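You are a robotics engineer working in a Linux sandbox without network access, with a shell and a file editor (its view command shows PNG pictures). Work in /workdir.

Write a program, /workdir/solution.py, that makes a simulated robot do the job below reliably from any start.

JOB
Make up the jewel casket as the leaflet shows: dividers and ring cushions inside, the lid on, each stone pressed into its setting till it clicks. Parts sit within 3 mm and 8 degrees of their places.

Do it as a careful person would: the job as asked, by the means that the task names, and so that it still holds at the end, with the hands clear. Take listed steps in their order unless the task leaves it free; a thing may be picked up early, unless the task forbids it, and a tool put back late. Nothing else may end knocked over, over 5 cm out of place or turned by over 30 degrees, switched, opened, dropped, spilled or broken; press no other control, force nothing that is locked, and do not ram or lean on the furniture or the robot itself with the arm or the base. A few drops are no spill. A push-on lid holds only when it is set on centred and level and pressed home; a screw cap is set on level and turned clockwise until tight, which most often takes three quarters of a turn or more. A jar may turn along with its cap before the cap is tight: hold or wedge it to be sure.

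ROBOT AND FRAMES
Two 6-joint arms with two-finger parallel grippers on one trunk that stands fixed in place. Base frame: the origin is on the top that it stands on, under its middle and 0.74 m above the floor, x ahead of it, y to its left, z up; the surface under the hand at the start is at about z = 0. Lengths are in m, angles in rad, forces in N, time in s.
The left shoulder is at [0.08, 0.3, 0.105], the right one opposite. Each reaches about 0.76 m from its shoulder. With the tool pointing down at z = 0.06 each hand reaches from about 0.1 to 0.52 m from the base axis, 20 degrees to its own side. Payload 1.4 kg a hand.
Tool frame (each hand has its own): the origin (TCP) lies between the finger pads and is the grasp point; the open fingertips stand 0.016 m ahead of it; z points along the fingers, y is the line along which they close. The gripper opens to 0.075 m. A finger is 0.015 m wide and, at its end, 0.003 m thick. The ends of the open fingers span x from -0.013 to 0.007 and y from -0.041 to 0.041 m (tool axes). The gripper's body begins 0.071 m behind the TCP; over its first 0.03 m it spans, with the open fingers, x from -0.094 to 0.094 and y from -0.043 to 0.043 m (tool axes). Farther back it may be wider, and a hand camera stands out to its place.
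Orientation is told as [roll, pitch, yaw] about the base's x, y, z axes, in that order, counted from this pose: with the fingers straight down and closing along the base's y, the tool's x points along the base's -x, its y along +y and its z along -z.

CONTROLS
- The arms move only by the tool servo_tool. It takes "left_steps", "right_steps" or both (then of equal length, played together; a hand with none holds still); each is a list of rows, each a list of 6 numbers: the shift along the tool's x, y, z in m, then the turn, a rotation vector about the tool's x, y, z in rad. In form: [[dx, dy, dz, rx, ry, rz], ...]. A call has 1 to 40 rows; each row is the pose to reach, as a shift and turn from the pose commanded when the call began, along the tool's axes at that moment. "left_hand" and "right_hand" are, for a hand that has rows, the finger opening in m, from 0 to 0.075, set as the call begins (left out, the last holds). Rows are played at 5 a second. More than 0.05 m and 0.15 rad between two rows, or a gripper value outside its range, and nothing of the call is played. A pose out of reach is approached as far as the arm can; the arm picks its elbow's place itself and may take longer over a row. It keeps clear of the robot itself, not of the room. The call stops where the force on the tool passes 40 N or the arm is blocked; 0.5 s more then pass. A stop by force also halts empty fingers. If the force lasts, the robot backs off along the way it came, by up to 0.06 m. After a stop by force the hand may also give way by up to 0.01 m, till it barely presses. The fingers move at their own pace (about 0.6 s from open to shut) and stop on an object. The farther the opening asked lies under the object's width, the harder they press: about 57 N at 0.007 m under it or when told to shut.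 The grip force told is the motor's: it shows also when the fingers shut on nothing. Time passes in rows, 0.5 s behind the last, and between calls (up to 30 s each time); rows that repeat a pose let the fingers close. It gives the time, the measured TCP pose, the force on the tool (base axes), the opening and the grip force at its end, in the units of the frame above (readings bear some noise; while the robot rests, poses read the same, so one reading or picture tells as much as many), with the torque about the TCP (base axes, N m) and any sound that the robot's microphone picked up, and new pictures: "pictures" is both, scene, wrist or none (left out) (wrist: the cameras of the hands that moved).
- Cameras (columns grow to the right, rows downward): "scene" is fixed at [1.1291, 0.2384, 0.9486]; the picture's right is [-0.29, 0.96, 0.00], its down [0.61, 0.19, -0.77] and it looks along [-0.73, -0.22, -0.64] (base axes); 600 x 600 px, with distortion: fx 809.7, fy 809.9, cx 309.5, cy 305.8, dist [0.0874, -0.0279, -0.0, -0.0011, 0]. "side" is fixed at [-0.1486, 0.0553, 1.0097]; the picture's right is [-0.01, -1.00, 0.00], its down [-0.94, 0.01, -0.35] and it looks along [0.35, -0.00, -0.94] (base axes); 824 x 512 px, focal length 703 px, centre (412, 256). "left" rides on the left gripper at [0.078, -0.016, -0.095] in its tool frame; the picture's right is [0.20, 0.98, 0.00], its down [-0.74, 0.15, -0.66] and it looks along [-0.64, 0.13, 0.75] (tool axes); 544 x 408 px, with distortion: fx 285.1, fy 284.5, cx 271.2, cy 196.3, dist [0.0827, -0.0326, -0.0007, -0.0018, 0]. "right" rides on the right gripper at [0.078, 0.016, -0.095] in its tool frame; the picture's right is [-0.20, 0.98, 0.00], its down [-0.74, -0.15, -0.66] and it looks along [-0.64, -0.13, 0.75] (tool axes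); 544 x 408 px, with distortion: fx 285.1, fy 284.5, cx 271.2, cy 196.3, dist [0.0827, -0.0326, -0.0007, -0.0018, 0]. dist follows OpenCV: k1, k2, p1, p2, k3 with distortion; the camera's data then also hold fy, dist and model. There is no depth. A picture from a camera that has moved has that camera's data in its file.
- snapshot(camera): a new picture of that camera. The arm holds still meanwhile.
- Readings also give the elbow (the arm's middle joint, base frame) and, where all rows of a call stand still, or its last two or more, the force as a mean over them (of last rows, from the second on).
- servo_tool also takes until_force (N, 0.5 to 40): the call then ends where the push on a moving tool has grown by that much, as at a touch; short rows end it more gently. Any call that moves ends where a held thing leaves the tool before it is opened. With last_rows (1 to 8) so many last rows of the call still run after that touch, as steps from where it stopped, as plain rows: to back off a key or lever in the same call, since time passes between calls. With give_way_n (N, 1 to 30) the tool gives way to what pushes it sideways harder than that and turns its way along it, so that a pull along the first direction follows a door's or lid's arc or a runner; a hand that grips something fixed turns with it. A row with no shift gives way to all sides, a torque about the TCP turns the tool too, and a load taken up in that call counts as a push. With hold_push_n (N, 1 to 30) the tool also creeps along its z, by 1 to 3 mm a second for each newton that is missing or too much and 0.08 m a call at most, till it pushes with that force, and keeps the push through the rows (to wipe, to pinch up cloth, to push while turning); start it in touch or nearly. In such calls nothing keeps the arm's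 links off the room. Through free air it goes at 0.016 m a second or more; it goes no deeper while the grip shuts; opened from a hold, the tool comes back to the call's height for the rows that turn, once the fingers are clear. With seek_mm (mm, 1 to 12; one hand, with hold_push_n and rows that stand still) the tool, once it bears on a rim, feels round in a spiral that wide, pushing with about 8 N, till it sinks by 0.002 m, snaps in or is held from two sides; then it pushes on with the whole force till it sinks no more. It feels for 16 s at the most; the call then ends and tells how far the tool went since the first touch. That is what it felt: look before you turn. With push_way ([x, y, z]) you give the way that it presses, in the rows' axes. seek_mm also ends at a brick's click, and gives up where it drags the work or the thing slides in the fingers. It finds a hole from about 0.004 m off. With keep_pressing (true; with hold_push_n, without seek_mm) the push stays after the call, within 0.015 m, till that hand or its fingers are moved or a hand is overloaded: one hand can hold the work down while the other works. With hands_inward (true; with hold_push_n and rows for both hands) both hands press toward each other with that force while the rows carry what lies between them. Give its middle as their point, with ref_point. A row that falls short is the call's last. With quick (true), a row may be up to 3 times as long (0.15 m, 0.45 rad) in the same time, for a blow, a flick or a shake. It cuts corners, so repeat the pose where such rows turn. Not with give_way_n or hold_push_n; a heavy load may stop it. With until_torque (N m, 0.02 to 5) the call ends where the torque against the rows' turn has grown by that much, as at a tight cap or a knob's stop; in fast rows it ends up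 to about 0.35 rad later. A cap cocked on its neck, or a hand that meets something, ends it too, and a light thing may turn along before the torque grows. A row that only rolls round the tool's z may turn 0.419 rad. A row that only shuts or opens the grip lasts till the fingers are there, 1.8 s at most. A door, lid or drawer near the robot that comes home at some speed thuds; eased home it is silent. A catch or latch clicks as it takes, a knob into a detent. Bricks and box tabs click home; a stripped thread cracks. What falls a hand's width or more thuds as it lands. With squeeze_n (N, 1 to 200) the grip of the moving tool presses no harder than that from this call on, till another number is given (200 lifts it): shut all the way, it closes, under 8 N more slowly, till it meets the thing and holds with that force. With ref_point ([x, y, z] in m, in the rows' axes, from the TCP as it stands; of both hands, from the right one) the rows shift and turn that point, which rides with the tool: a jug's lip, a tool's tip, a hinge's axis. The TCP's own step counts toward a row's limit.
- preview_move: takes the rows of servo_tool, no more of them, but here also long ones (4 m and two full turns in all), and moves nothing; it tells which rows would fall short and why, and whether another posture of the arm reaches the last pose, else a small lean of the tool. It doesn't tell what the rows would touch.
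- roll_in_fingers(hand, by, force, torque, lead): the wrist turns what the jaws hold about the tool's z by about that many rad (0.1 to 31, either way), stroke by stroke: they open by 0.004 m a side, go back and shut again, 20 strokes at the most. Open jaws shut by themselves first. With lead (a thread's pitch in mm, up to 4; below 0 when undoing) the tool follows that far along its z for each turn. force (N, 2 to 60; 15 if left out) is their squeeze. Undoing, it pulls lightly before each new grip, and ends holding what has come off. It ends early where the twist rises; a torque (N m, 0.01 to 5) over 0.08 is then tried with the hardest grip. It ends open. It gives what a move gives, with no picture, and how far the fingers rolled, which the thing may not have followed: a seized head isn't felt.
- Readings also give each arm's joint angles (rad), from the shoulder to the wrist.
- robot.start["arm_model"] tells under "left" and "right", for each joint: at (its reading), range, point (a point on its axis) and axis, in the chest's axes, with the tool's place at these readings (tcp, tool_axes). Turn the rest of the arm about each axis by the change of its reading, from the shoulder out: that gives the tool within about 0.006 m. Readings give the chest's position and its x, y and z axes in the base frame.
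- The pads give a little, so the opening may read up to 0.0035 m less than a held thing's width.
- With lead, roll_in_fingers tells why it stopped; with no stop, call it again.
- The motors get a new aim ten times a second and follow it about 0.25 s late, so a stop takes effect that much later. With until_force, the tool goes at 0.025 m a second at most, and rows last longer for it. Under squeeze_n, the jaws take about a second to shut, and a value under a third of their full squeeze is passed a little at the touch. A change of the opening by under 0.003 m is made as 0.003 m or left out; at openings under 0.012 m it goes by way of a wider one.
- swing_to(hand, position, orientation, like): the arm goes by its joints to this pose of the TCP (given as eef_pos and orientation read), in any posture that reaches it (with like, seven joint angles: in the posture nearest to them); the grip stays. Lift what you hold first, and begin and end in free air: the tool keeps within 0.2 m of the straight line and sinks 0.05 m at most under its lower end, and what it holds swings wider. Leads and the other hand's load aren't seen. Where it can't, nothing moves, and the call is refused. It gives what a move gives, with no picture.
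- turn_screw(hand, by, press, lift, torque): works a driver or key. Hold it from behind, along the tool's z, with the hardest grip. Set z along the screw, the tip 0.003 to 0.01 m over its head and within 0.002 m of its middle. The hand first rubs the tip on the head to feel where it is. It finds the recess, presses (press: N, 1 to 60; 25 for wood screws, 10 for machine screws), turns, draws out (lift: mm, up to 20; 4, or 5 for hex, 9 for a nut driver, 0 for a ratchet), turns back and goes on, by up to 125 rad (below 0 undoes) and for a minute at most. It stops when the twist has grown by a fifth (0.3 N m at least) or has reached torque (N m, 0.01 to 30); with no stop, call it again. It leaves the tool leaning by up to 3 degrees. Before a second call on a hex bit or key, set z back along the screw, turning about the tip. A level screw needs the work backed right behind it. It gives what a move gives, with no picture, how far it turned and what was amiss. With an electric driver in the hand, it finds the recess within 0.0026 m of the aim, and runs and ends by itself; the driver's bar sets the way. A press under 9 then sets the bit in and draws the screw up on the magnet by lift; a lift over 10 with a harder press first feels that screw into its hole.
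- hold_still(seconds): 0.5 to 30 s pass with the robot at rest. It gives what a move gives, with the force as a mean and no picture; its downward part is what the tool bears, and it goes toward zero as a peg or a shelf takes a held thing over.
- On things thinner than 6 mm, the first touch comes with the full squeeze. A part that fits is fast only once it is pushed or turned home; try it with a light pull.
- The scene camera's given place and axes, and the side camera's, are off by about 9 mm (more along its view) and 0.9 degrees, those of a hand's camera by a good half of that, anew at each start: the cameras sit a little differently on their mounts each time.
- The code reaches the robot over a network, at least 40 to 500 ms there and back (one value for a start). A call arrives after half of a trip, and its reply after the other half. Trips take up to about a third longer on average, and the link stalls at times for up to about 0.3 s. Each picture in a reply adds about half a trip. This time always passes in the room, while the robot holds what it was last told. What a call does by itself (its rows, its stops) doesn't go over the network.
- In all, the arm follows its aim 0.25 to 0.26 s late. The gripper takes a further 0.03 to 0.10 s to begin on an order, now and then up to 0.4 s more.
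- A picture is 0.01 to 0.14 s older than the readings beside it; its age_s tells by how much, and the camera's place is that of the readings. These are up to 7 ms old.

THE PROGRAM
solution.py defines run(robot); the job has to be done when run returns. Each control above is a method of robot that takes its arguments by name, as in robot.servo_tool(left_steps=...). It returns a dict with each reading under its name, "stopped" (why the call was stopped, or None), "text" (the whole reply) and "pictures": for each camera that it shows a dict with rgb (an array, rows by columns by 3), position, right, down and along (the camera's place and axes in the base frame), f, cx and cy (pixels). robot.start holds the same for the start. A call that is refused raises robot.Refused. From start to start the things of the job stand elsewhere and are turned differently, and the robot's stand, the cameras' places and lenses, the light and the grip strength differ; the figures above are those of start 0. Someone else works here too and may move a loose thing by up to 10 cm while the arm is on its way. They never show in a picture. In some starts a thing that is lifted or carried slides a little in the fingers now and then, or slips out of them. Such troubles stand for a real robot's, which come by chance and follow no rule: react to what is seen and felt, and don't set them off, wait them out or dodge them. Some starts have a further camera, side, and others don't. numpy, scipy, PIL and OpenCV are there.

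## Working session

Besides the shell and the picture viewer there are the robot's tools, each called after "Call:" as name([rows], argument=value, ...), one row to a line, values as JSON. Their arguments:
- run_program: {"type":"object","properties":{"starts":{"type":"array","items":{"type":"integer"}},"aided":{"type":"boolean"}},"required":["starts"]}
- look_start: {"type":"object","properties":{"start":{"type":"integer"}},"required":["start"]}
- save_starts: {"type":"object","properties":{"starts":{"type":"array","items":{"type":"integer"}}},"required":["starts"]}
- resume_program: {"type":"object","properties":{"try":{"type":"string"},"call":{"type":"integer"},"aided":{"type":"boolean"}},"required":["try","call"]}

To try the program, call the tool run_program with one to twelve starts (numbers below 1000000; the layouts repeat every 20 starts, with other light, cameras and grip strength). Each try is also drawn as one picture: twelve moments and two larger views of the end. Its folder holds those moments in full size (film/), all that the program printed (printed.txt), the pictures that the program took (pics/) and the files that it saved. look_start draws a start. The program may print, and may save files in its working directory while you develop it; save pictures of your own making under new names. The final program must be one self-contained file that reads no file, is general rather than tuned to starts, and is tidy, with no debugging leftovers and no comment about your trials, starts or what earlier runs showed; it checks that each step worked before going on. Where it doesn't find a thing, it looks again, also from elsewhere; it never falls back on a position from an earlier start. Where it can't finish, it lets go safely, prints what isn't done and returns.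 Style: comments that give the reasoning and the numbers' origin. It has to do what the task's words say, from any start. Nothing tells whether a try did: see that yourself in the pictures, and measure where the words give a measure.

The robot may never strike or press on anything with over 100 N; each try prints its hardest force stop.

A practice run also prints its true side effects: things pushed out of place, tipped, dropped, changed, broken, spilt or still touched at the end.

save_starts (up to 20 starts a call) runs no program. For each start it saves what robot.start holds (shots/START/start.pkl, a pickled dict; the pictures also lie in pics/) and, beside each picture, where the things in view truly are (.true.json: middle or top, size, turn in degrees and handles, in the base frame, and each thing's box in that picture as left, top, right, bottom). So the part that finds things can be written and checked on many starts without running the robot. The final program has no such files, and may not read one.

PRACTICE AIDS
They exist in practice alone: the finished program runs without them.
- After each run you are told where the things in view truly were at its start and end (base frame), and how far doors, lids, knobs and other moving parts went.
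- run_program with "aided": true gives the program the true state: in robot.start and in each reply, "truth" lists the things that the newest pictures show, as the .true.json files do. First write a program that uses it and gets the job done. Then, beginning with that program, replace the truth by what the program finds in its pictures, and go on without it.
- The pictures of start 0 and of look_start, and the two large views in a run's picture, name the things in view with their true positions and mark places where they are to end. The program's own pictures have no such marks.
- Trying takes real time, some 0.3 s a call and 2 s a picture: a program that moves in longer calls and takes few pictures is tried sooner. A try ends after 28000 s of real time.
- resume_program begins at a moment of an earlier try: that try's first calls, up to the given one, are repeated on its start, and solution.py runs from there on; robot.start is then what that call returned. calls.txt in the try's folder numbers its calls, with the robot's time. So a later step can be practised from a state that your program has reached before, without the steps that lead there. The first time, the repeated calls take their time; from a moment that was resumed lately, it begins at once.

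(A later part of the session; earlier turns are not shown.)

```bash
cd /workdir; cat src/10_shapes* src/20_vision* src/25_blobs*
```

```text
"""Makes up the jewel casket in the leaflet's order, guided by the two hand cameras.

The arms' readings are some degrees and millimetres off, while the parts fit to about half a
millimetre. So every picture is matched against the outlines of the bench, which calibrates
the arm that took it, and every part is steered by where it is seen to be.

All places are in the bench frame: its origin lies on the table under the middle of the
casket's wooden frame, x runs across the mat toward the leaflet, y along the mat toward the
dividers, z up. Poses are 4 x 4 matrices; a twist is a shift followed by a rotation vector.
"""
import collections
import copy
import itertools

import cv2
import numpy as np
from scipy.spatial.transform import Rotation

MM = 0.001
DEG = np.pi / 180
UP = np.array([0.0, 0.0, 1.0])


# ---------------------------------------------------------------- poses

def pose(position=(0, 0, 0), turn=(0, 0, 0)):
    """The pose with this position and rotation vector. Like the functions that follow, it also
    takes whole arrays of them."""
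    position, turn = np.broadcast_arrays(np.asarray(position, float), np.asarray(turn, float))
    matrix = np.zeros(turn.shape[:-1] + (4, 4))
    turns = Rotation.from_rotvec(turn.reshape(-1, 3).copy()).as_matrix()
    matrix[..., :3, :3] = turns.reshape(turn.shape + (3,))
    matrix[..., :3, 3], matrix[..., 3, 3] = position, 1
    return matrix


def from_twist(twist):
    return pose(twist[..., :3], twist[..., 3:])


def to_twist(matrix):
    shift = matrix[..., :3, 3]
    turn = Rotation.from_matrix(matrix[..., :3, :3].reshape(-1, 3, 3)).as_rotvec()
    return np.concatenate([shift, turn.reshape(shift.shape)], -1)


inverse = np.linalg.inv


def apply(matrix, points):
    shift = matrix[..., :3, 3] if np.ndim(points) == 1 else matrix[..., None, :3, 3]
    return np.asarray(points, float) @ matrix[..., :3, :3].swapaxes(-1, -2) + shift


def flat(x, y, z=0.0, yaw=0.0):
    """A level pose."""
    return pose((x, y, z), np.multiply.outer(yaw, UP))


def raised(matrix, height):
    return pose(np.multiply.outer(height, UP)) @ matrix


def yaw_of(matrix):
    return np.arctan2(matrix[..., 1, 0] - matrix[..., 0, 1], matrix[..., 0, 0] + matrix[..., 1, 1])


def level(place, height):
    return flat(*place[:2, 3], height, yaw_of(place))


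def tilt_of(matrix):
    return np.arccos(np.clip(matrix[..., 2, 2], -1, 1))


def angle_between(first, second):
    trace = (first[..., :3, :3] * second[..., :3, :3]).sum((-1, -2))
    return np.arccos(np.clip((trace - 1) / 2, -1, 1))


def length(vector):
    return np.linalg.norm(vector, axis=-1)


def unit(vector):
    return vector / (length(vector)[..., None] + 1e-12)


def distance_to_segment(points, start, end):
    way = end - start
    share = np.clip(((points - start) * way).sum(-1) / ((way * way).sum(-1) + 1e-12), 0, 1)
    return length(points - start - share[..., None] * way)


def spread(shift, turn):
    """The covariance of a twist from its standard deviations (numbers or triples)."""
    return np.diag(np.r_[np.broadcast_to(shift, 3), np.broadcast_to(turn, 3)] ** 2)


def carry_twist(matrix):
    """The 6 x 6 map of a small twist about a pose's own axes to one about its parent's."""
    turn, (x, y, z) = matrix[:3, :3], matrix[:3, 3]
    lever = np.array([[0, -z, y], [z, 0, -x], [-y, x, 0]])
    return np.block([[turn, lever @ turn], [np.zeros((3, 3)), turn]])


# ---------------------------------------------------------------- shapes
# Things are described as convex solids, given by their corners. The sizes (written in mm)
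# are those of the kit and of the gripper, measured by triangulation from the hand cameras.

def block(x0, x1, y0, y1, z0, z1):
    return np.array(list(itertools.product((x0, x1), (y0, y1), (z0, z1))), float) * MM


def oval(a, b, count=32):
    angle = np.arange(count) * 2 * np.pi / count
    return np.c_[a * np.cos(angle), b * np.sin(angle)]


def cut_square(half, cut):
    return np.array([[sx * (half - cut * k), sy * (half - cut * (1 - k))]
                     for sx in (-1, 1) for sy in (-1, 1) for k in (0, 1)])


def stack(*layers):
    """A solid through several outlines, each given with its height."""
    return np.vstack([np.c_[xy, np.full(len(xy), z)] for xy, z in layers]) * MM


def cabochon(a, b):
    """A stone with a straight girdle under a low dome."""
    layers = (1, 0), (1, 9.6), (0.9, 10.9), (0.7, 12.2), (0.4, 13.3), (0.1, 14)
    return stack(*[(oval(a * scale, b * scale, 20), z) for scale, z in layers])


def rounded_block(a, b, height, radius):
    eighth = unit(np.array(list(itertools.product((0, 1, 2), repeat=3)))[1:])
    corner = np.array([a, b, height / 2]) - radius + eighth * radius
    return np.vstack([corner * signs + UP * height / 2
                      for signs in itertools.product((-1, 1), repeat=3)]) * MM


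class Solid:
    """A convex solid, the colour cue that marks its outline, and how far off it can be seen."""

    def __init__(self, corners, cue, sight=0.35, fine=False):
        self.corners, self.cue, self.sight = corners, cue, sight
        self.fine = fine  # so thin that a wide search would take its neighbour for it


MAT_TOP = 12 * MM
MAT_HALF = np.array([124.5, 309.0]) * MM
MAT_COLOUR = np.array([72.0, 80.0, 74.0])
LEAFLET_HALF, LEAFLET_LENGTH, LEAFLET_LEAN = 0.21, 0.297, 26.5 * DEG  # an A3 sheet on an easel
RIM_TOP = 46 * MM
MAT = Solid(block(-124.8, 123.8, -309.3, 309.3, 11.99, 12), 'mat', sight=0.45)
FRAME = Solid(block(-58.2, 58.2, -80.3, 80.3, 12, 21.3), 'wood')
OPENING = Solid(block(-43.5, 43.5, -65.6, 65.6, 45.19, 45.2), 'lining')
RIBS = [Solid(corners, 'rib', sight=0.22, fine=True)
        for wall in (-1, 1) for side in (-1, 1) for corners in (
            block(side * 2, side * 4.5, wall * 63.8, wall * 61, 16, 37.7),
            block(wall * 41.7, wall * 38.9, -22 + side * 2, -22 + side * 4.5, 16, 37.7),
            block(wall * 41.7, wall * 38.9, 22 + side * 2, 22 + side * 4.5, 16, 37.7))]

# The finger as three cross-sections along the tool's z. Each has the corners front inside,
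# front outside, rear inside and rear outside, as (x, distance from the pad's face).
FINGER_SECTIONS = [
    (13.4, [(6.9, -0.1), (6.9, 2.9), (-4.5, -0.1), (-4.5, 0.9)]),
    (-6.6, [(7.0, 0.4), (5.3, 6.8), (-21.9, 0.15), (-21.9, 1.15)]),
    (-42.0, [(7.0, 2.8), (7.3, 18.7), (-55.7, 3.1), (-55.7, 4.1)]),
    (-66.0, [(8.0, 4.0), (8.0, 24.0), (-92.0, 4.0), (-92.0, 22.0)]),
]
FINGERTIP = 14.5 * MM  # ahead of the TCP, found by touching the mat
HAND_BODY = np.array(  # the gripper's body, then the wrist behind it
    list(itertools.product(np.linspace(-94, 12, 8), np.linspace(-43, 43, 7), (-71, -105)))
    + list(itertools.product(np.linspace(-90, 0, 4), (-45, 0, 45), (-140, -180, -220)))) * MM
HAND_CAMERA = np.array(  # its housing and stalk, as counted from the lens
    list(itertools.product((0, 17, 35), (-18, 0, 18), (0, -19, -38)))
    + list(itertools.product((-25, -50), (-18, 18), (-15, -35)))) * MM
HAND_FACE = block(-94, 0, -60, 60, -72, -66)  # the part of the gripper's body that the camera sees


def finger_solids(gap):
    """Both fingers in the tool frame, each as three solids from the tip back."""
    rings = [np.array([(x, y, z) for x, y in ring]) * MM + (0, gap / 2, 0)
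             for z, ring in FINGER_SECTIONS]
    return [Solid(np.vstack(pair) * (1, side, 1), 'finger')
            for pair in zip(rings, rings[1:]) for side in (-1, 1)]


def hand_points(gap):
    """Points all over the hand, closest together at the fingertips, for finding collisions."""
    rings = np.array([[(x, y, z) for x, y in ring] for z, ring in FINGER_SECTIONS]) * MM
    rings[0, :, 2] = FINGERTIP
    points = []
    for level in (0, 0.15, 0.3, 0.5, 0.75, 1, 1.2, 1.45, 1.7, 2, 2.5, 3):
        k = min(int(level), 2)
        ring = rings[k] + (rings[k + 1] - rings[k]) * (level - k)
        points += [ring[:2] + (ring[2:] - ring[:2]) * share for share in np.linspace(0, 1, 5)]
    finger = np.vstack(points) + (0, gap / 2, 0)
    return np.vstack([finger, finger * (1, -1, 1), HAND_BODY])


class Obstacle:
    """An upright prism with half sizes (a, b) between two heights; round if b is None."""

    def __init__(self, place, a, b, bottom, top):
        self.into = inverse(place @ pose((0, 0, (bottom + top) / 2)))
        self.half, self.radius = ((0, 0), a) if b is None else ((a, b), 0)
        self.half_height = (top - bottom) / 2
        self.top = apply(place, (0, 0, top))[2]

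    def distance(self, points):
        local = np.abs(apply(self.into, points))
        x, y = local[..., 0] - self.half[0], local[..., 1] - self.half[1]
        aside = corner_distance(x, y) - self.radius
        return corner_distance(aside, local[..., 2] - self.half_height)

    def hides(self, points, eye, margin=-0.2 * MM):
        """Which points lie behind it, taken as a box and grown by the margin."""
        half = np.r_[np.add(self.half, self.radius), self.half_height] + margin
        start = apply(self.into, points)
        ray = apply(self.into, eye) - start + 1e-12
        low, high = (-half - start) / ray, (half - start) / ray
        enter, leave = np.minimum(low, high).max(-1), np.maximum(low, high).min(-1)
        return (leave > np.maximum(enter, 0)) & (enter < 1)


def box(place, a, b, bottom, top):
    """An obstacle with its sizes in mm."""
    return Obstacle(place, a * MM, b and b * MM, bottom * MM, top * MM)


def four_walls(place, a, b, thickness, top):
    """A hollow box that stands on the mat, with its outer half sizes in mm."""
    half = thickness / 2
    return [box(place @ flat(side * x * MM, side * y * MM), u, v, 12, top)
            for side in (-1, 1) for x, y, u, v in ((a - half, 0, half, b), (0, b - half, a, half))]


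CASKET_BOX = box(np.eye(4), 47, 69, 12, 46)
FRAME_BOX = box(np.eye(4), 58.2, 80.3, 12, 21.3)
FRAME_BARS = four_walls(np.eye(4), 58.2, 80.3, 11.2, 21.3)
MAT_BOX = box(np.eye(4), 124.5, 309.3, 0, 12)
TABLE_BOX = box(np.eye(4), 330, 600, -50, 0)


def corner_distance(x, y):
    """The signed distance from the quarter plane where both x and y are negative."""
    return np.hypot(np.maximum(x, 0), np.maximum(y, 0)) + np.minimum(np.maximum(x, y), 0)


def clearance(places, points, obstacles, enough=0.03):
    """For each pose, how near the points that it carries come to any obstacle."""
    places = np.reshape(places, (-1, 4, 4))
    room = np.full(len(places), enough)
    # Taken in small clusters, most points are ruled out by the distance of their middle.
    cells = np.unique(np.floor(points / 0.045), axis=0, return_inverse=True)[1].ravel()
    clusters = [points[cells == cell] for cell in range(cells.max() + 1)]
    middles = apply(places, [cluster.mean(0) for cluster in clusters])
    radii = np.array([length(cluster - cluster.mean(0)).max() for cluster in clusters])
    for obstacle in obstacles:
        near = obstacle.distance(middles) - radii < room[:, None]
        for k in np.flatnonzero(near.any(0)):
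            close = near[:, k]
            distance = obstacle.distance(apply(places[close], clusters[k])).min(1)
            room[close] = np.minimum(room[close], distance)
    return room


# ---------------------------------------------------------------- pictures

def log_ratio(rgb, first, second):
    """Colour ratios do not change with shade. The 6 keeps the grain of dark pixels small."""
    return np.log((rgb[..., first] + 6) / (rgb[..., second] + 6))


def redness(rgb):
    return log_ratio(rgb, 0, 1)


def blueness(rgb):
    return log_ratio(rgb, 2, 1)


def is_mat(rgb):
    return (redness(rgb) < 0.02) & (redness(rgb) > -0.3) & (np.abs(blueness(rgb) + 0.06) < 0.2)


# For each cue: a measure that drops from inside an outline to outside, the least drop that
# counts as an edge, and a test of the colours found inside and outside.
CUES = {
    'mat': (lambda c: -redness(c), 0.1, lambda i, o: is_mat(i) & (redness(o) > 0.1)),
    'wood': (redness, 0.1, lambda i, o: is_mat(o) & (redness(i) > 0.1)),
    'lining': (lambda c: -c[..., 0] / 100, 0.15, lambda i, o: blueness(i) > 0.1),
    'rib': (lambda c: log_ratio(c, 0, 2), 0.12, lambda i, o: blueness(o) > 0.05),
    'finger': (lambda c: -np.log(c.mean(-1) + 6), 0.2, lambda i, o: i.mean(-1) < 130),
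    'gold': (lambda c: -blueness(c) + redness(c) / 2, 0.1, lambda i, o: blueness(i) < -0.1),
    'divider': (lambda c: log_ratio(c, 0, 2), 0.15, lambda i, o: redness(i) > 0.15),
}


class View:
    """A picture from a hand's camera, with its lens and its pose in the bench frame."""

    def __init__(self, picture, gain):
        self.rgb = picture['rgb'].astype(np.float32) * gain.astype(np.float32)
        self.focal = np.array([picture['f'], picture.get('fy', picture['f'])])
        self.centre = np.array([picture['cx'], picture['cy']])
        self.dist = np.asarray(picture.get('dist', np.zeros(5)), float)
        self.camera = np.eye(4)
        self.blocked = np.zeros(self.rgb.shape[:2], np.uint8)
        self.blobs = {}  # by colour, filled when first asked for

    @property
    def eye(self):
        return self.camera[:3, 3]

    def project(self, points):
        """Pixels of points, by OpenCV's lens model. Points far outside the view stay outside."""
        local = (np.asarray(points, float) - self.eye) @ self.camera[:3, :3]
        xy = local[..., :2] / np.maximum(local[..., 2:], 1e-3)
        x, y = xy[..., 0], xy[..., 1]
        k1, k2, p1, p2 = self.dist[:4]
        r2 = np.minimum(x * x + y * y, 2.0)
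        radial = 1 + k1 * r2 + k2 * r2 * r2
        near = r2 < 2.0
        bent = np.stack([x * radial + near * (2 * p1 * x * y + p2 * (r2 + 2 * x * x)),
                         y * radial + near * (2 * p2 * x * y + p1 * (r2 + 2 * y * y))], -1)
        return np.clip(bent * self.focal + self.centre, -5000, 5000)

    def rays(self, pixels):
        """The directions in which the pixels look."""
        bent = ((np.asarray(pixels, float) - self.centre) / self.focal).reshape(-1, 1, 2)
        xy = cv2.undistortPoints(bent, np.eye(3), self.dist)[:, 0]
        return unit(np.c_[xy, np.ones(len(xy))] @ self.camera[:3, :3].T)

    def shows(self, pixels, border=4):
        """Which pixels lie in the picture and clear of the hand and of what it holds."""
        rows, columns = self.blocked.shape
        u, v = np.round(pixels[..., 0]).astype(int), np.round(pixels[..., 1]).astype(int)
        inside = (u >= border) & (u < columns - border) & (v >= border) & (v < rows - border)
        return inside & (self.blocked[np.clip(v, 0, rows - 1), np.clip(u, 0, columns - 1)] == 0)

    def without(self, shapes, margin=4):
        """The same view with some convex shapes blocked out, and a margin of pixels round them."""
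        other = copy.copy(self)
        other.blocked, other.blobs = self.blocked.copy(), {}
        for corners in shapes:
            hull = cv2.convexHull(np.round(self.project(corners)).astype(np.int32))
            cv2.fillConvexPoly(other.blocked, hull, 1)
            cv2.polylines(other.blocked, [hull], True, 1, 2 * margin)
< truncated lines 353-414 >
...ints, the pixels and normals
    of the edges found for them, and how many points were looked for."""
    eye = apply(inverse(place), view.eye)
    found, sought = [], 0
    for solid in solids:
        if solid.fine and reach > 4:
            continue
        size = np.ptp(solid.corners, axis=0).max()
        points, ways = outline(solid.corners, eye, (2.5 if size < 0.05 else 5) / view.focal[0])
        pixels = view.project(apply(place, points))
        keep = view.shows(pixels) & (np.linalg.norm(points - eye, axis=1) < solid.sight)
        if hidden is not None and keep.any():
            keep &= ~hidden(points, eye, solid)
        if not keep.any():
            continue
        points, ways, pixels = points[keep], ways[keep], pixels[keep]
        normals = unit(view.project(apply(place, points + ways * 1e-4)) - pixels)[:, ::-1] * (1, -1)
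        inward = view.project(apply(place, points + (solid.corners.mean(0) - points) * 1e-3))
        normals *= -np.sign(((inward - pixels) * normals).sum(1, keepdims=True))
        offset, good = find_edges(view, solid.cue, pixels, normals, reach)
        good &= view.shows(pixels + normals * offset[:, None])
        found.append((points[good], (pixels + normals * offset[:, None])[good], normals[good]))
        sought += len(points)
    if not found:
        return np.zeros((0, 3)), np.zeros((0, 2)), np.zeros((0, 2)), 0
    return (*(np.concatenate(column) for column in zip(*found)), sought)


class Fit:
    """The pose that lays the outlines of some solids on the edges in one or more views.

    The guess counts as a measurement with the given covariance. The search narrows from round
    to round (reaches, in pixels). With slack, each view may be off by about that distance.
    Results: place; information, what the edges alone tell of it; count, the number of points
    within a pixel of their edge; share, their part of all points looked for.
    """

    EDGE_NOISE = 0.8  # pixels; thrice the scatter, since neighbouring points err alike

    def __init__(self, views, solids, guess, covariance, reaches, hidden=None, slack=0.0):
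        size = 6 + 3 * len(views)
        prior = np.eye(size) / max(slack, 1e-6) ** 2
        prior[:6, :6] = np.linalg.inv(covariance)
        self.place, shifts = guess, np.zeros((len(views), 3))
        for reach in reaches:
            matches = [match_outline(view, solids, pose(shift) @ self.place, reach, hidden)
                       for view, shift in zip(views, shifts)]
            for _ in range(3):
                normal, gradient, errors = np.zeros((size, size)), np.zeros(size), []
                for k, (view, match) in enumerate(zip(views, matches)):
                    error, slope = self._linearise(view, pose(shifts[k]) @ self.place, *match[:3])
                    rows = np.zeros((len(error), size))
                    rows[:, :6] = slope
                    rows[:, 6 + 3 * k:9 + 3 * k] = slope[:, :3] @ self.place[:3, :3].T
                    weight = 1 / (1 + (error / (reach / 3)) ** 2) ** 2 / self.EDGE_NOISE ** 2
                    normal += rows.T @ (rows * weight[:, None])
                    gradient += rows.T @ (weight * error)
                    errors.append(error)
                state = np.r_[to_twist(inverse(guess) @ self.place), shifts.ravel()]
                step = -np.linalg.solve(normal + prior, gradient + prior @ state)
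                self.place = self.place @ from_twist(step[:6])
                shifts = shifts + step[6:].reshape(-1, 3)
        errors = np.abs(np.concatenate(errors))
        self.shifts = shifts
        self.information = normal[:6, :6]
        self.covariance = np.linalg.inv(normal + prior)[:6, :6]
        self.sought = sum(match[3] for match in matches)
        self.count = int((errors < 1).sum())
        self.share = self.count / max(self.sought, 1)
        self.quality = np.exp(-(errors / 0.7) ** 2).sum() / max(self.sought, 1)

    @staticmethod
    def _linearise(view, place, points, pixels, normals):
        """Each point's distance from its edge, and how that changes with a twist of the place."""
        world = apply(place, points)
        at = view.project(world)
        pull = np.stack([((view.project(world + 1e-5 * axis) - at) * normals).sum(1) / 1e-5
                         for axis in place[:3, :3].T], 1)
        return ((at - pixels) * normals).sum(1), np.c_[pull, np.cross(points, pull)]


def hidden_on_bench(points, eye, solid):
    """The casket hides what lies behind it; its ribs show only through its opening."""
    if solid.cue == 'rib':
        share = (RIM_TOP - points[:, 2:]) / (eye[2] - points[:, 2:])
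        return (np.abs(points + (eye - points) * share)[:, :2] > (41 * MM, 63 * MM)).any(1)
    if solid.corners[:, 2].max() > RIM_TOP - 1.5 * MM:
        return np.zeros(len(points), bool)
    return CASKET_BOX.hides(points, eye)


def hidden_on_fingers(points, eye, solid):
    """Only the fingers' long edges and tips are outlines, not the joints between the solids."""
    joints = np.array([z for z, _ in FINGER_SECTIONS[1:]]) * MM
    return (np.abs(points[:, 2:] - joints) < 1.5 * MM).any(1) | (points[:, 2] < -40 * MM)


def best_pattern_match(field, valid, pattern_at, yaws):
    """Slides turned patterns over a plan. Gives the best sum, its cell and its yaw."""
    field = np.where(valid, field, 0).astype(np.float32)
    best = (-np.inf, None, None)
    for yaw in yaws:
        score = cv2.filter2D(field, -1, pattern_at(yaw), borderType=cv2.BORDER_CONSTANT)
        cell = np.unravel_index(score.argmax(), score.shape)
        best = max(best, (float(score[cell]), cell, yaw), key=lambda entry: entry[0])
    return best


def turned_grid(half, step, yaw):
    """The cells of a square pattern, in the axes of a thing turned by yaw."""
    ticks = np.arange(-round(half / step), round(half / step) + 1) * step
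    x, y = np.meshgrid(ticks, ticks, indexing='ij')
    return x * np.cos(yaw) + y * np.sin(yaw), y * np.cos(yaw) - x * np.sin(yaw)


def is_lining(rgb):
    return (blueness(rgb) > 0.22) & (redness(rgb) < 0.05) & (redness(rgb) > -0.45)


def spot_casket(view, centre):
    """Where the blue inside of the casket lies in a view: its pose and the share of it seen."""
    step = 3 * MM
    colours, valid, points = view.plan(RIM_TOP, centre, (0.25, 0.45), step)

    def pattern(yaw):
        x, y = turned_grid(0.095, step, yaw)
        distance = np.maximum(np.abs(x) - 43 * MM, np.abs(y) - 65 * MM)
        return np.where(distance < 0, 1, np.where(distance < 15 * MM, -1, 0)).astype(np.float32)

    score, cell, yaw = best_pattern_match(is_lining(colours) - 0.3, valid, pattern,
                                          np.arange(-32, 33, 4) * DEG)
    x, y = turned_grid(0.095, step, yaw)
    inside = ((np.abs(x) < 43 * MM) & (np.abs(y) < 65 * MM)).astype(np.float32)
    blue = cv2.filter2D((is_lining(colours) & valid).astype(np.float32), -1, inside / inside.sum())
    return flat(*points[cell][:2], 0, yaw), blue[cell]


def spot_leaflet(views):
    """The pose of the leaflet's foot: a line of its width with wood before it and paper behind."""
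    step, wood = 2 * MM, 0
    for view in views:
        colours, valid, points = view.plan(0, (0.19, 0), (0.07, 0.42), step)
        valid &= (length(points - view.eye) < 0.5) & ~CASKET_BOX.hides(points, view.eye)
        wood = wood + valid * np.clip((log_ratio(colours, 0, 2) - 0.28) / 0.12, -1, 1)

    def pattern(yaw):
        x, y = turned_grid(0.235, step, yaw)
        paper = (x > 0) & (np.abs(y) < LEAFLET_HALF)
        return (np.where(paper, -1, 1) * (np.abs(x) < 8 * MM)).astype(np.float32)

    _, cell, yaw = best_pattern_match(wood, True, pattern, np.arange(-15, 15.1, 1) * DEG)
    return flat(*points[cell][:2], 0, yaw)


# ---------------------------------------------------------------- stones and cushions in pictures

# For each colour: its typical redness and blueness once the picture is balanced on the mat, and
# a looser test that also takes in the glossy sides, which mirror the table.
COLOURS = {
    'turquoise': ((-0.8, 0.0), lambda red, blue: (red < -0.25) & (blue < 0.25)),
    'lapis': ((-0.25, 0.75), lambda red, blue: blue > 0.08 + np.maximum(-red, 0) / 2),
    'amethyst': ((0.38, 0.6), lambda red, blue: (blue > 0.08) & (red > 0)),
    'carnelian': ((0.76, -0.62), lambda red, blue: (red > 0.6) & (blue < -0.2)),
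    'cushion': ((0.77, 0.07), lambda red, blue: (red > 0.35) & (np.abs(blue - 0.03) < 0.18)),
}


def chroma(rgb):
    return np.stack([redness(rgb), blueness(rgb)], -1)


def colour_cue(typical):
    return lambda c: chroma(c) @ unit(np.array(typical)), 0.08, lambda inner, outer: True


CUES.update({name: colour_cue(typical) for name, (typical, _) in COLOURS.items()})


class Blob:
    """A patch of one colour, kept as the planes through the eye that touch it all round.
    The convex thing behind the patch touches each of these planes too."""

    WAYS = oval(1, 1, 36)

    def __init__(self, view, colour, pixels):
        self.view, self.eye = view, view.eye
        # The outermost pixels in each direction are moved onto the exact edge.
        lead = pixels @ self.WAYS.T
        weight = np.exp(2 * (lead - lead.max(0)))
        rim = weight.T @ pixels / weight.sum(0)[:, None]
        rim += self.WAYS * (lead.max(0) - (rim * self.WAYS).sum(1))[:, None]
        offset, found = find_edges(view, colour, rim, self.WAYS, 2.5)
        rim += self.WAYS * np.where(found, offset, 0)[:, None]
        rays = view.rays(rim)
        self.ray = unit(rays.mean(0))
        self.radius = length(rays - self.ray).mean()  # as an angle
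        normals = unit(np.cross(rays, view.rays(rim + self.WAYS[:, ::-1] * (1, -1))))
        normals *= np.sign(((rays - self.ray) * normals).sum(1, keepdims=True))
        clear = found & view.shows(rim[:, None] + oval(1.5, 1.5, 4), 2).all(1)
        self.rays, self.normals = rays[clear], normals[clear]

    def drop_hidden_planes(self, middle, obstacles):
        """Where something stands before the thing, the patch ends at that outline instead."""
        points = self.eye + self.rays * length(middle - self.eye)
        clear = np.ones(len(points), bool)
        for obstacle in obstacles:
            if obstacle.top > middle[2]:
                clear &= ~obstacle.hides(points, self.eye, 1.5 * MM)
        self.rays, self.normals = self.rays[clear], self.normals[clear]

    def at_height(self, height):
        return self.eye + self.ray * (height - self.eye[2]) / self.ray[2]

    def miss(self, point):
        """How far the patch's middle lies beside a point."""
        return length(np.cross(point - self.eye, self.ray))

    @property
    def whole(self):
        return len(self.normals) / len(self.WAYS)


def find_blobs(view, colour):
    if colour in view.blobs:
        return view.blobs[colour]
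    typical, test = COLOURS[colour]
    tints = chroma(cv2.GaussianBlur(view.rgb, (0, 0), 0.7))
    mask = (test(tints[..., 0], tints[..., 1]) & (view.blocked == 0)).astype(np.uint8)
    square = np.ones((3, 3), np.uint8)
    mask = cv2.morphologyEx(mask, cv2.MORPH_OPEN, square)
    count, labels = cv2.connectedComponents(cv2.dilate(mask, square))  # bridges the cushion's slit
    labels *= mask
    blobs = view.blobs[colour] = []
    for label in np.flatnonzero(np.bincount(labels.ravel(), minlength=count)[1:] >= 30) + 1:
        pixels = np.argwhere(labels == label)
        if np.linalg.norm(np.median(tints[tuple(pixels.T)], axis=0) - typical) < 0.38:
            blobs.append(Blob(view, colour, pixels[:, ::-1].astype(float)))
    return blobs


def fit_blobs(corners, blobs, guesses, covariance, floors=None):
    """Moves a convex shape from each guess until it touches the planes of some blobs.

    Each guess also counts as a measurement, with the covariance of a twist about its own axes.
    Each patch may be swollen or shrunk by blur, and each view but the last, which is the one that
    the arm steers by, shifted by about 0.7 mm. Given the heights of some floors, the shape's
    lowest corner is drawn to the nearest one.
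    Gives the poses and their costs (robust sums of squared errors, in standard deviations).
    """
    normals = np.vstack([blob.normals for blob in blobs])
    eyes = np.vstack([np.tile(blob.eye, (len(blob.normals), 1)) for blob in blobs])
    owner = np.repeat(np.eye(len(blobs)), [len(blob.normals) for blob in blobs], axis=0)
    pixel = np.linalg.norm(guesses[0][:3, 3] - eyes, axis=1) / 285
    nuisance = np.hstack([owner[:, :-1] * column[:, None] * 0.7 * MM for column in normals.T]
                         + [owner * pixel[:, None] / 3])
    # Glossy rims mirror what is behind them, so patches come out small: by half a pixel on top,
    # and by more, and less evenly, on the underside.
    under = np.clip(0.3 - 2 * normals[:, 2], 0, 1)
    noise = (0.5 + 0.7 * under) * pixel
    heights = (normals * eyes).sum(1) + (0.5 + 0.6 * under) * pixel
    if floors is not None:  # one more plane, which no view's errors affect
        normals, noise, heights = np.vstack([normals, -UP]), np.r_[noise, 0.4 * MM], np.r_[heights, 0]
        nuisance = np.vstack([nuisance, np.zeros(nuisance.shape[1])])
    prior = np.eye(6 + nuisance.shape[1])
    prior[:6, :6] = np.linalg.inv(covariance)
    guesses = np.array(guesses)
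    state, middle = np.zeros((len(guesses), len(prior))), corners.mean(0)
    for width in (8, 6, 4, 3, 2, 2, 2, 2, 2):
        moves = np.tile(np.eye(4), (len(guesses), 1, 1))  # the turns are about the middle
        moves[:, :3, :3] = Rotation.from_rotvec(state[:, 3:6]).as_matrix()
        moves[:, :3, 3] = state[:, :3] + middle - moves[:, :3, :3] @ middle
        places = guesses @ moves
        local = normals @ places[:, :3, :3]
        lead = local @ (corners - middle).T
        # A softened maximum, so that the touching point glides along faces and does not jump.
        touch = np.exp((lead - lead.max(2, keepdims=True)) / (0.15 * MM))
        touch = touch @ (corners - middle) / touch.sum(2, keepdims=True)
        error = lead.max(2) + local @ middle + places[:, :3, 3] @ normals.T - heights
        error += state[:, 6:] @ nuisance.T
        if floors is not None:
            gaps = error[:, -1:] + floors
            error[:, -1] = np.take_along_axis(gaps, np.abs(gaps).argmin(1)[:, None], 1)[:, 0]
        slope = np.concatenate([normals @ guesses[:, :3, :3],
                                np.cross(touch, local) @ moves[:, :3, :3].transpose(0, 2, 1),
                                np.broadcast_to(nuisance, (len(state), *nuisance.shape))], 2)
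        ratio = (error / noise / width) ** 2
        costs = width ** 2 * np.log1p(ratio).sum(1) + ((state @ prior) * state).sum(1)
        pull = (slope / (noise ** 2 * (1 + ratio))[..., None]).transpose(0, 2, 1)
        state -= np.linalg.solve(pull @ slope + prior,
                                 pull @ error[..., None] + (state @ prior)[..., None])[..., 0]
    return places, costs
```

```bash
cd /workdir; sed -n 78,150p src/20_vision.py; cat src/30_model.py
```

```text
        """The same view with some convex shapes blocked out, and a margin of pixels round them."""
        other = copy.copy(self)
        other.blocked, other.blobs = self.blocked.copy(), {}
        for corners in shapes:
            hull = cv2.convexHull(np.round(self.project(corners)).astype(np.int32))
            cv2.fillConvexPoly(other.blocked, hull, 1)
            cv2.polylines(other.blocked, [hull], True, 1, 2 * margin)
        return other

    def sample(self, pixels):
        return cv2.remap(self.rgb, pixels.astype(np.float32), None, cv2.INTER_LINEAR,
                         borderMode=cv2.BORDER_REPLICATE)

    def plan(self, height, centre, half, step):
        """The picture laid on a level plane: colours, where they are valid, and their places."""
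        xs, ys = (centre[k] + np.arange(-half[k], half[k], step) for k in (0, 1))
        points = np.stack([*np.meshgrid(xs, ys, indexing='ij'),
                           np.full((len(xs), len(ys)), height)], -1)
        pixels = self.project(points)
        return self.sample(pixels), self.shows(pixels), points


def outline(corners, eye, spacing):
    """Points along the outline of a convex solid, a given angle apart as seen from the eye,
    and the outline's direction at each."""
    rays = corners - eye
    axis = unit(rays.mean(0))
    if (unit(rays) @ axis).min() < 0.2:  # a wide flat solid right under the eye
        axis = -UP
    across = unit(np.cross(axis, (0.36, 0.48, 0.8)))
    depth = np.maximum(rays @ axis, 1e-3)
    image = np.c_[rays @ across, rays @ np.cross(axis, across)] / depth[:, None]
    order = cv2.convexHull((image * 1000).astype(np.float32), returnPoints=False)[:, 0]
    start = corners[order]
    edge = np.roll(start, -1, 0) - start
    angle = np.linalg.norm(edge, axis=1) / np.linalg.norm(start + edge / 2 - eye, axis=1)
    travelled = np.r_[0, np.cumsum(angle)]
    marks = np.arange(spacing / 2, travelled[-1], spacing)
    k = np.searchsorted(travelled, marks) - 1
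    return start[k] + edge[k] * ((marks - travelled[k]) / angle[k])[:, None], unit(edge[k])


def find_edges(view, cue, pixels, normals, reach):
    """How far along each normal the cue's edge lies, in pixels, and where one was found."""
    measure, least, plausible = CUES[cue]
    steps = np.arange(-reach - 3, reach + 3.01, 0.5)
    line = pixels[:, None] + normals[:, None] * steps[:, None]
    along = normals[:, None, ::-1] * (1, -1)
    colours = sum(view.sample(line + along * k) for k in (-1, 0, 1)) / 3
    kernel = np.array([[1, 2, 2, 1, 0, -1, -2, -2, -1]]) / 6
    drop = cv2.filter2D(measure(colours).astype(np.float32), -1, kernel)[:, 6:-6]
    steps = steps[6:-6]
    best = (drop * (1 - 0.4 * (steps / (reach + 1)) ** 2)).argmax(1)
    index = np.arange(len(pixels))
    window = colours[index[:, None], best[:, None] + np.arange(13)]
    inner, outer = window[:, 1:4].mean(1), window[:, -4:-1].mean(1)
    # Blur mixes colours linearly, so the exact place is where their difference changes fastest.
    # Most of the common brightness is left out of it, since shadows lie along many edges.
    common = unit(unit(inner) + unit(outer))
    contrast = inner - outer - 0.7 * common * ((inner - outer) * common).sum(1, keepdims=True)
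    slope = np.maximum(-np.diff((window * contrast[:, None]).sum(2)), 0) ** 2
    slope *= np.hanning(14)[1:-1]
    offset = steps[best] + slope @ (np.arange(12) - 5.5) / 2 / (slope.sum(1) + 1e-9)
    found = (drop[index, best] > least) & (best > 0) & (best < len(steps) - 1)
    return offset, found & plausible(inner, outer)


def match_outline(view, solids, place, reach, hidden=None):
    """Matches the outlines of solids at a place. Gives the model's points, the pixels and normals
    of the edges found for them, and how many points were looked for."""
    eye = apply(inverse(place), view.eye)
    found, sought = [], 0
    for solid in solids:


# ---------------------------------------------------------------- the arm's model

JOINTS = [0, 1, 3, 4, 5, 6]  # the readings list seven; the third does not exist on this arm
TOOL_DOWN = np.diag([-1.0, 1.0, -1.0])  # the tool's axes at roll, pitch and yaw 0


def tool_pose(position, yaw=0.0, pitch=0.0, roll=0.0):
    matrix = pose(position)
    matrix[:3, :3] = Rotation.from_euler('xyz', (roll, pitch, yaw)).as_matrix() @ TOOL_DOWN
    return matrix


class Chain:
    """An arm's nominal kinematics in the base frame, from robot.start['arm_model']."""

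    def __init__(self, model, chest):
        self.axes = unit(np.array(model['axis'], float)[JOINTS])
        self.points = np.array(model['point'], float)[JOINTS] + chest
        self.zero = np.array(model['at'], float)[JOINTS]
        self.limits = np.array(model['range'], float)[JOINTS]
        self.tool = pose(np.array(model['tcp']) + chest)
        self.tool[:3, :3] = Rotation.from_matrix(np.array(model['tool_axes']).T).as_matrix()

    def forward(self, angles):
        """The tool's pose, and each joint's axis and a point on it."""
        turns = pose(self.points, (angles - self.zero)[..., None] * self.axes) @ pose(-self.points)
        for k in range(1, 6):
            turns[..., k, :, :] = turns[..., k - 1, :, :] @ turns[..., k, :, :]
        axes = (turns[..., :3, :3] @ self.axes[..., None])[..., 0]
        points = (turns[..., :3, :3] @ self.points[..., None])[..., 0] + turns[..., :3, 3]
        return turns[..., 5, :, :] @ self.tool, axes, points

    def jacobian(self, angles):
        """The tool's pose, and how its shift and turn in the base frame follow each joint."""
        tool, axes, points = self.forward(angles)
        shifts = np.cross(axes, tool[..., None, :3, 3] - points)
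        return tool, np.concatenate([shifts, axes], -1).swapaxes(-1, -2)

    def solve(self, targets, seed=None):
        """Joint angles for tool poses, elbow up and whatever the limits, and which were found."""
        shape, targets = targets.shape[:-2], targets.reshape(-1, 4, 4)
        angles = self._seed(targets) if seed is None else np.tile(seed, (len(targets), 1))
        unsolved = np.arange(len(targets))
        for _ in range(20):
            tool, slope = self.jacobian(angles[unsolved])
            error = to_twist(targets[unsolved] @ inverse(tool))
            error[:, :3] = targets[unsolved, :3, 3] - tool[:, :3, 3]
            back = slope.swapaxes(1, 2)
            step = np.linalg.solve(back @ slope + 1e-5 * np.eye(6), back @ error[..., None])[..., 0]
            angles[unsolved] += step / np.maximum(np.abs(step).max(1, keepdims=True) / 0.4, 1)
            unsolved = unsolved[np.abs(error).max(1) > 1e-4]
            if not len(unsolved):
                break
        found = ~np.isin(np.arange(len(targets)), unsolved)
        return angles.reshape(shape + (6,)), found.reshape(shape)

    def _seed(self, targets):
        """A half-bent arm that points at the wrist's place, with the hand rolled to suit."""
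        wrist = apply(targets, (-0.044, 0, -0.2)) - self.points[0]
        bearing = np.arctan2(wrist[:, 1], wrist[:, 0])
        roll = (yaw_of(targets[:, :3, :3] @ TOOL_DOWN) - bearing + np.pi) % (2 * np.pi) - np.pi
        angles = np.tile([0, 0.3, 1.6, 1.2, np.pi / 2, 0], (len(targets), 1))
        angles[:, 0] = bearing * np.sign(self.axes[0, 2])
        angles[:, 5] = roll * np.sign(self.axes[5, 2])
        return angles

    def margin(self, angles):
        return np.minimum(angles - self.limits[:, 0], self.limits[:, 1] - angles).min(-1)

    def room(self, angles, skin, lens):
        """How far some points of the hand and its camera stay from the arm's own base plate,
        shoulder and upper arm. The robot ends a move where they would meet; the sizes are fitted
        to where preview_move says so, within about 6 mm."""
        tool, _, points = self.forward(angles)
        plate = self.points[0] * (1, 1, 0) + np.array([(0, -78, 22), (0, 78, 22)]) * MM
        shoulder, elbow = points[..., 1:2, :], points[..., 2:3, :]
        hand = apply(tool, np.vstack([skin, lens + np.array([4, 0, -15]) * MM]))
        thickness = np.r_[np.zeros(len(skin)), 19 * MM]
        return np.min([(distance_to_segment(hand, start, end) - thickness).min(-1) - radius * MM
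                       for start, end, radius in ((*plate, 45), (shoulder, shoulder, 50),
                                                  (shoulder, elbow, 34))], 0)

    def load(self, angles):
        """The torque of the arm's own weight about each joint, from rough link masses in kg."""
        tool, axes, points = self.forward(angles)
        shoulder, elbow, pitch, yaw, roll = np.moveaxis(points, -2, 0)[1:]
        masses = [(1.15, (shoulder + elbow) / 2), (0.7, (elbow + pitch) / 2), (0.45, yaw),
                  (0.37, roll), (0.75, apply(tool, (-0.035, 0, -0.1)))]
        torque = np.zeros(np.shape(angles))
        for link, (mass, middle) in enumerate(masses, start=2):
            moment = np.cross(middle[..., None, :] - points[..., :link, :], -9.81 * mass * UP)
            torque[..., :link] += (axes[..., :link, :] * moment).sum(-1)
        return torque


class Calibration:
    """A Kalman filter for where the hand truly is, given the joint readings.

    Its 28 states are errors of: the arm's base (a twist), the joints' zeros, the hand on its
    flange (a twist), the stiffness of four joints, and what else holds only near the present
    posture. The spreads and the two tables below come from fitting these states to views of
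    the bench; they leave about 0.4 mm and 0.1 degrees.
    """

    BASE, ZEROS, FLANGE, FLEX, LOCAL = (slice(0, 6), slice(6, 12), slice(12, 18), slice(18, 22),
                                        slice(22, 28))
    FLEX_PER_NM = np.array([0, 0.07, 0.06, 0.48, 0.28, 0]) * DEG
    BACKLASH = np.array([0.1, 0.02, 0.01, 0.02, 0.05, 0.06]) * DEG
    LOCAL_SPREAD = np.array([0.08, 0.06, 0.08, 0.12, 0.12, 0.15]) * DEG

    def __init__(self, chain):
        self.chain = chain
        self.base = np.eye(4)
        self.state = np.zeros(28)
        self.covariance = np.diag(np.r_[
            np.array([30, 30, 5]) * MM, np.array([0.3, 0.7, 6]) * DEG,
            np.array([0.6, 0.9, 0.9, 2.5, 2.0, 2.2]) * DEG,
            np.array([0.6, 0.8, 1.0]) * MM, np.full(3, 0.3 * DEG),
            np.array([0.04, 0.1, 0.2, 0.25]) * DEG, self.LOCAL_SPREAD] ** 2)
        self.sense = np.zeros(6)  # the side of its backlash that each joint last drove on

    def travel(self, change):
        """The further the joints have turned, the less of the local errors still holds."""
        self.sense = np.clip(self.sense + change / 0.003, -1, 1)
        keep = np.ones(28)
        keep[self.LOCAL] = np.exp(-np.linalg.norm(change) / 0.8 - 0.01)
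        self.state *= keep
        self.covariance *= np.outer(keep, keep)
        self.covariance[self.LOCAL, self.LOCAL] += np.diag(
            (1 - keep[self.LOCAL] ** 2) * self.LOCAL_SPREAD ** 2)

    def _joint_errors(self, angles):
        flex = self.FLEX_PER_NM + np.r_[0, self.state[self.FLEX], 0]
        return (self.state[self.ZEROS] + self.state[self.LOCAL] - self.BACKLASH * self.sense
                + flex * self.chain.load(angles))

    def ends(self):
        return self.base @ from_twist(self.state[self.BASE]), from_twist(self.state[self.FLANGE])

    def tool(self, angles):
        """The true pose of the tool in the bench frame at these readings."""
        base, flange = self.ends()
        return base @ self.chain.forward(angles + self._joint_errors(angles))[0] @ flange

    def angles_for(self, targets, seed=None):
        """The readings at which the tool truly has these poses, and how far the joints then are
        from their ends (-1 for a pose that is too far away)."""
        base, flange = self.ends()
        angles, found = self.chain.solve(inverse(base) @ targets @ inverse(flange), seed)
        angles = angles - self._joint_errors(angles - self.state[self.ZEROS])
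        return angles, np.where(found, self.chain.margin(angles), -1.0)

    def _slope(self, angles):
        """How each state moves the hand, as a twist in the bench frame."""
        base, _ = self.ends()
        tool, axes, points = self.chain.forward(angles + self._joint_errors(angles))
        joints = carry_twist(base) @ np.r_[np.cross(points, axes).T, axes.T]
        return np.hstack([carry_twist(base), joints, carry_twist(base @ tool),
                          (joints * self.chain.load(angles))[:, 1:5], joints])

    def doubt(self, angles):
        """The covariance of the hand's pose, as a twist in the bench frame."""
        slope = self._slope(angles)
        return slope @ self.covariance @ slope.T

    def correct(self, angles, fit):
        """Takes in a fit of the bench that was made with the doubt above as its covariance.

        Where the bench seems shifted one way, the hand is off the other way. The fit has
        already weighed the picture against the prediction, so its result is passed on to the
        states in full.
        """
        slope = self._slope(angles)
        doubt = slope @ self.covariance @ slope.T
        gain = self.covariance @ slope.T @ np.linalg.inv(doubt)
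        self.state -= gain @ to_twist(fit.place)
        self.covariance -= gain @ (doubt - fit.covariance) @ gain.T
```

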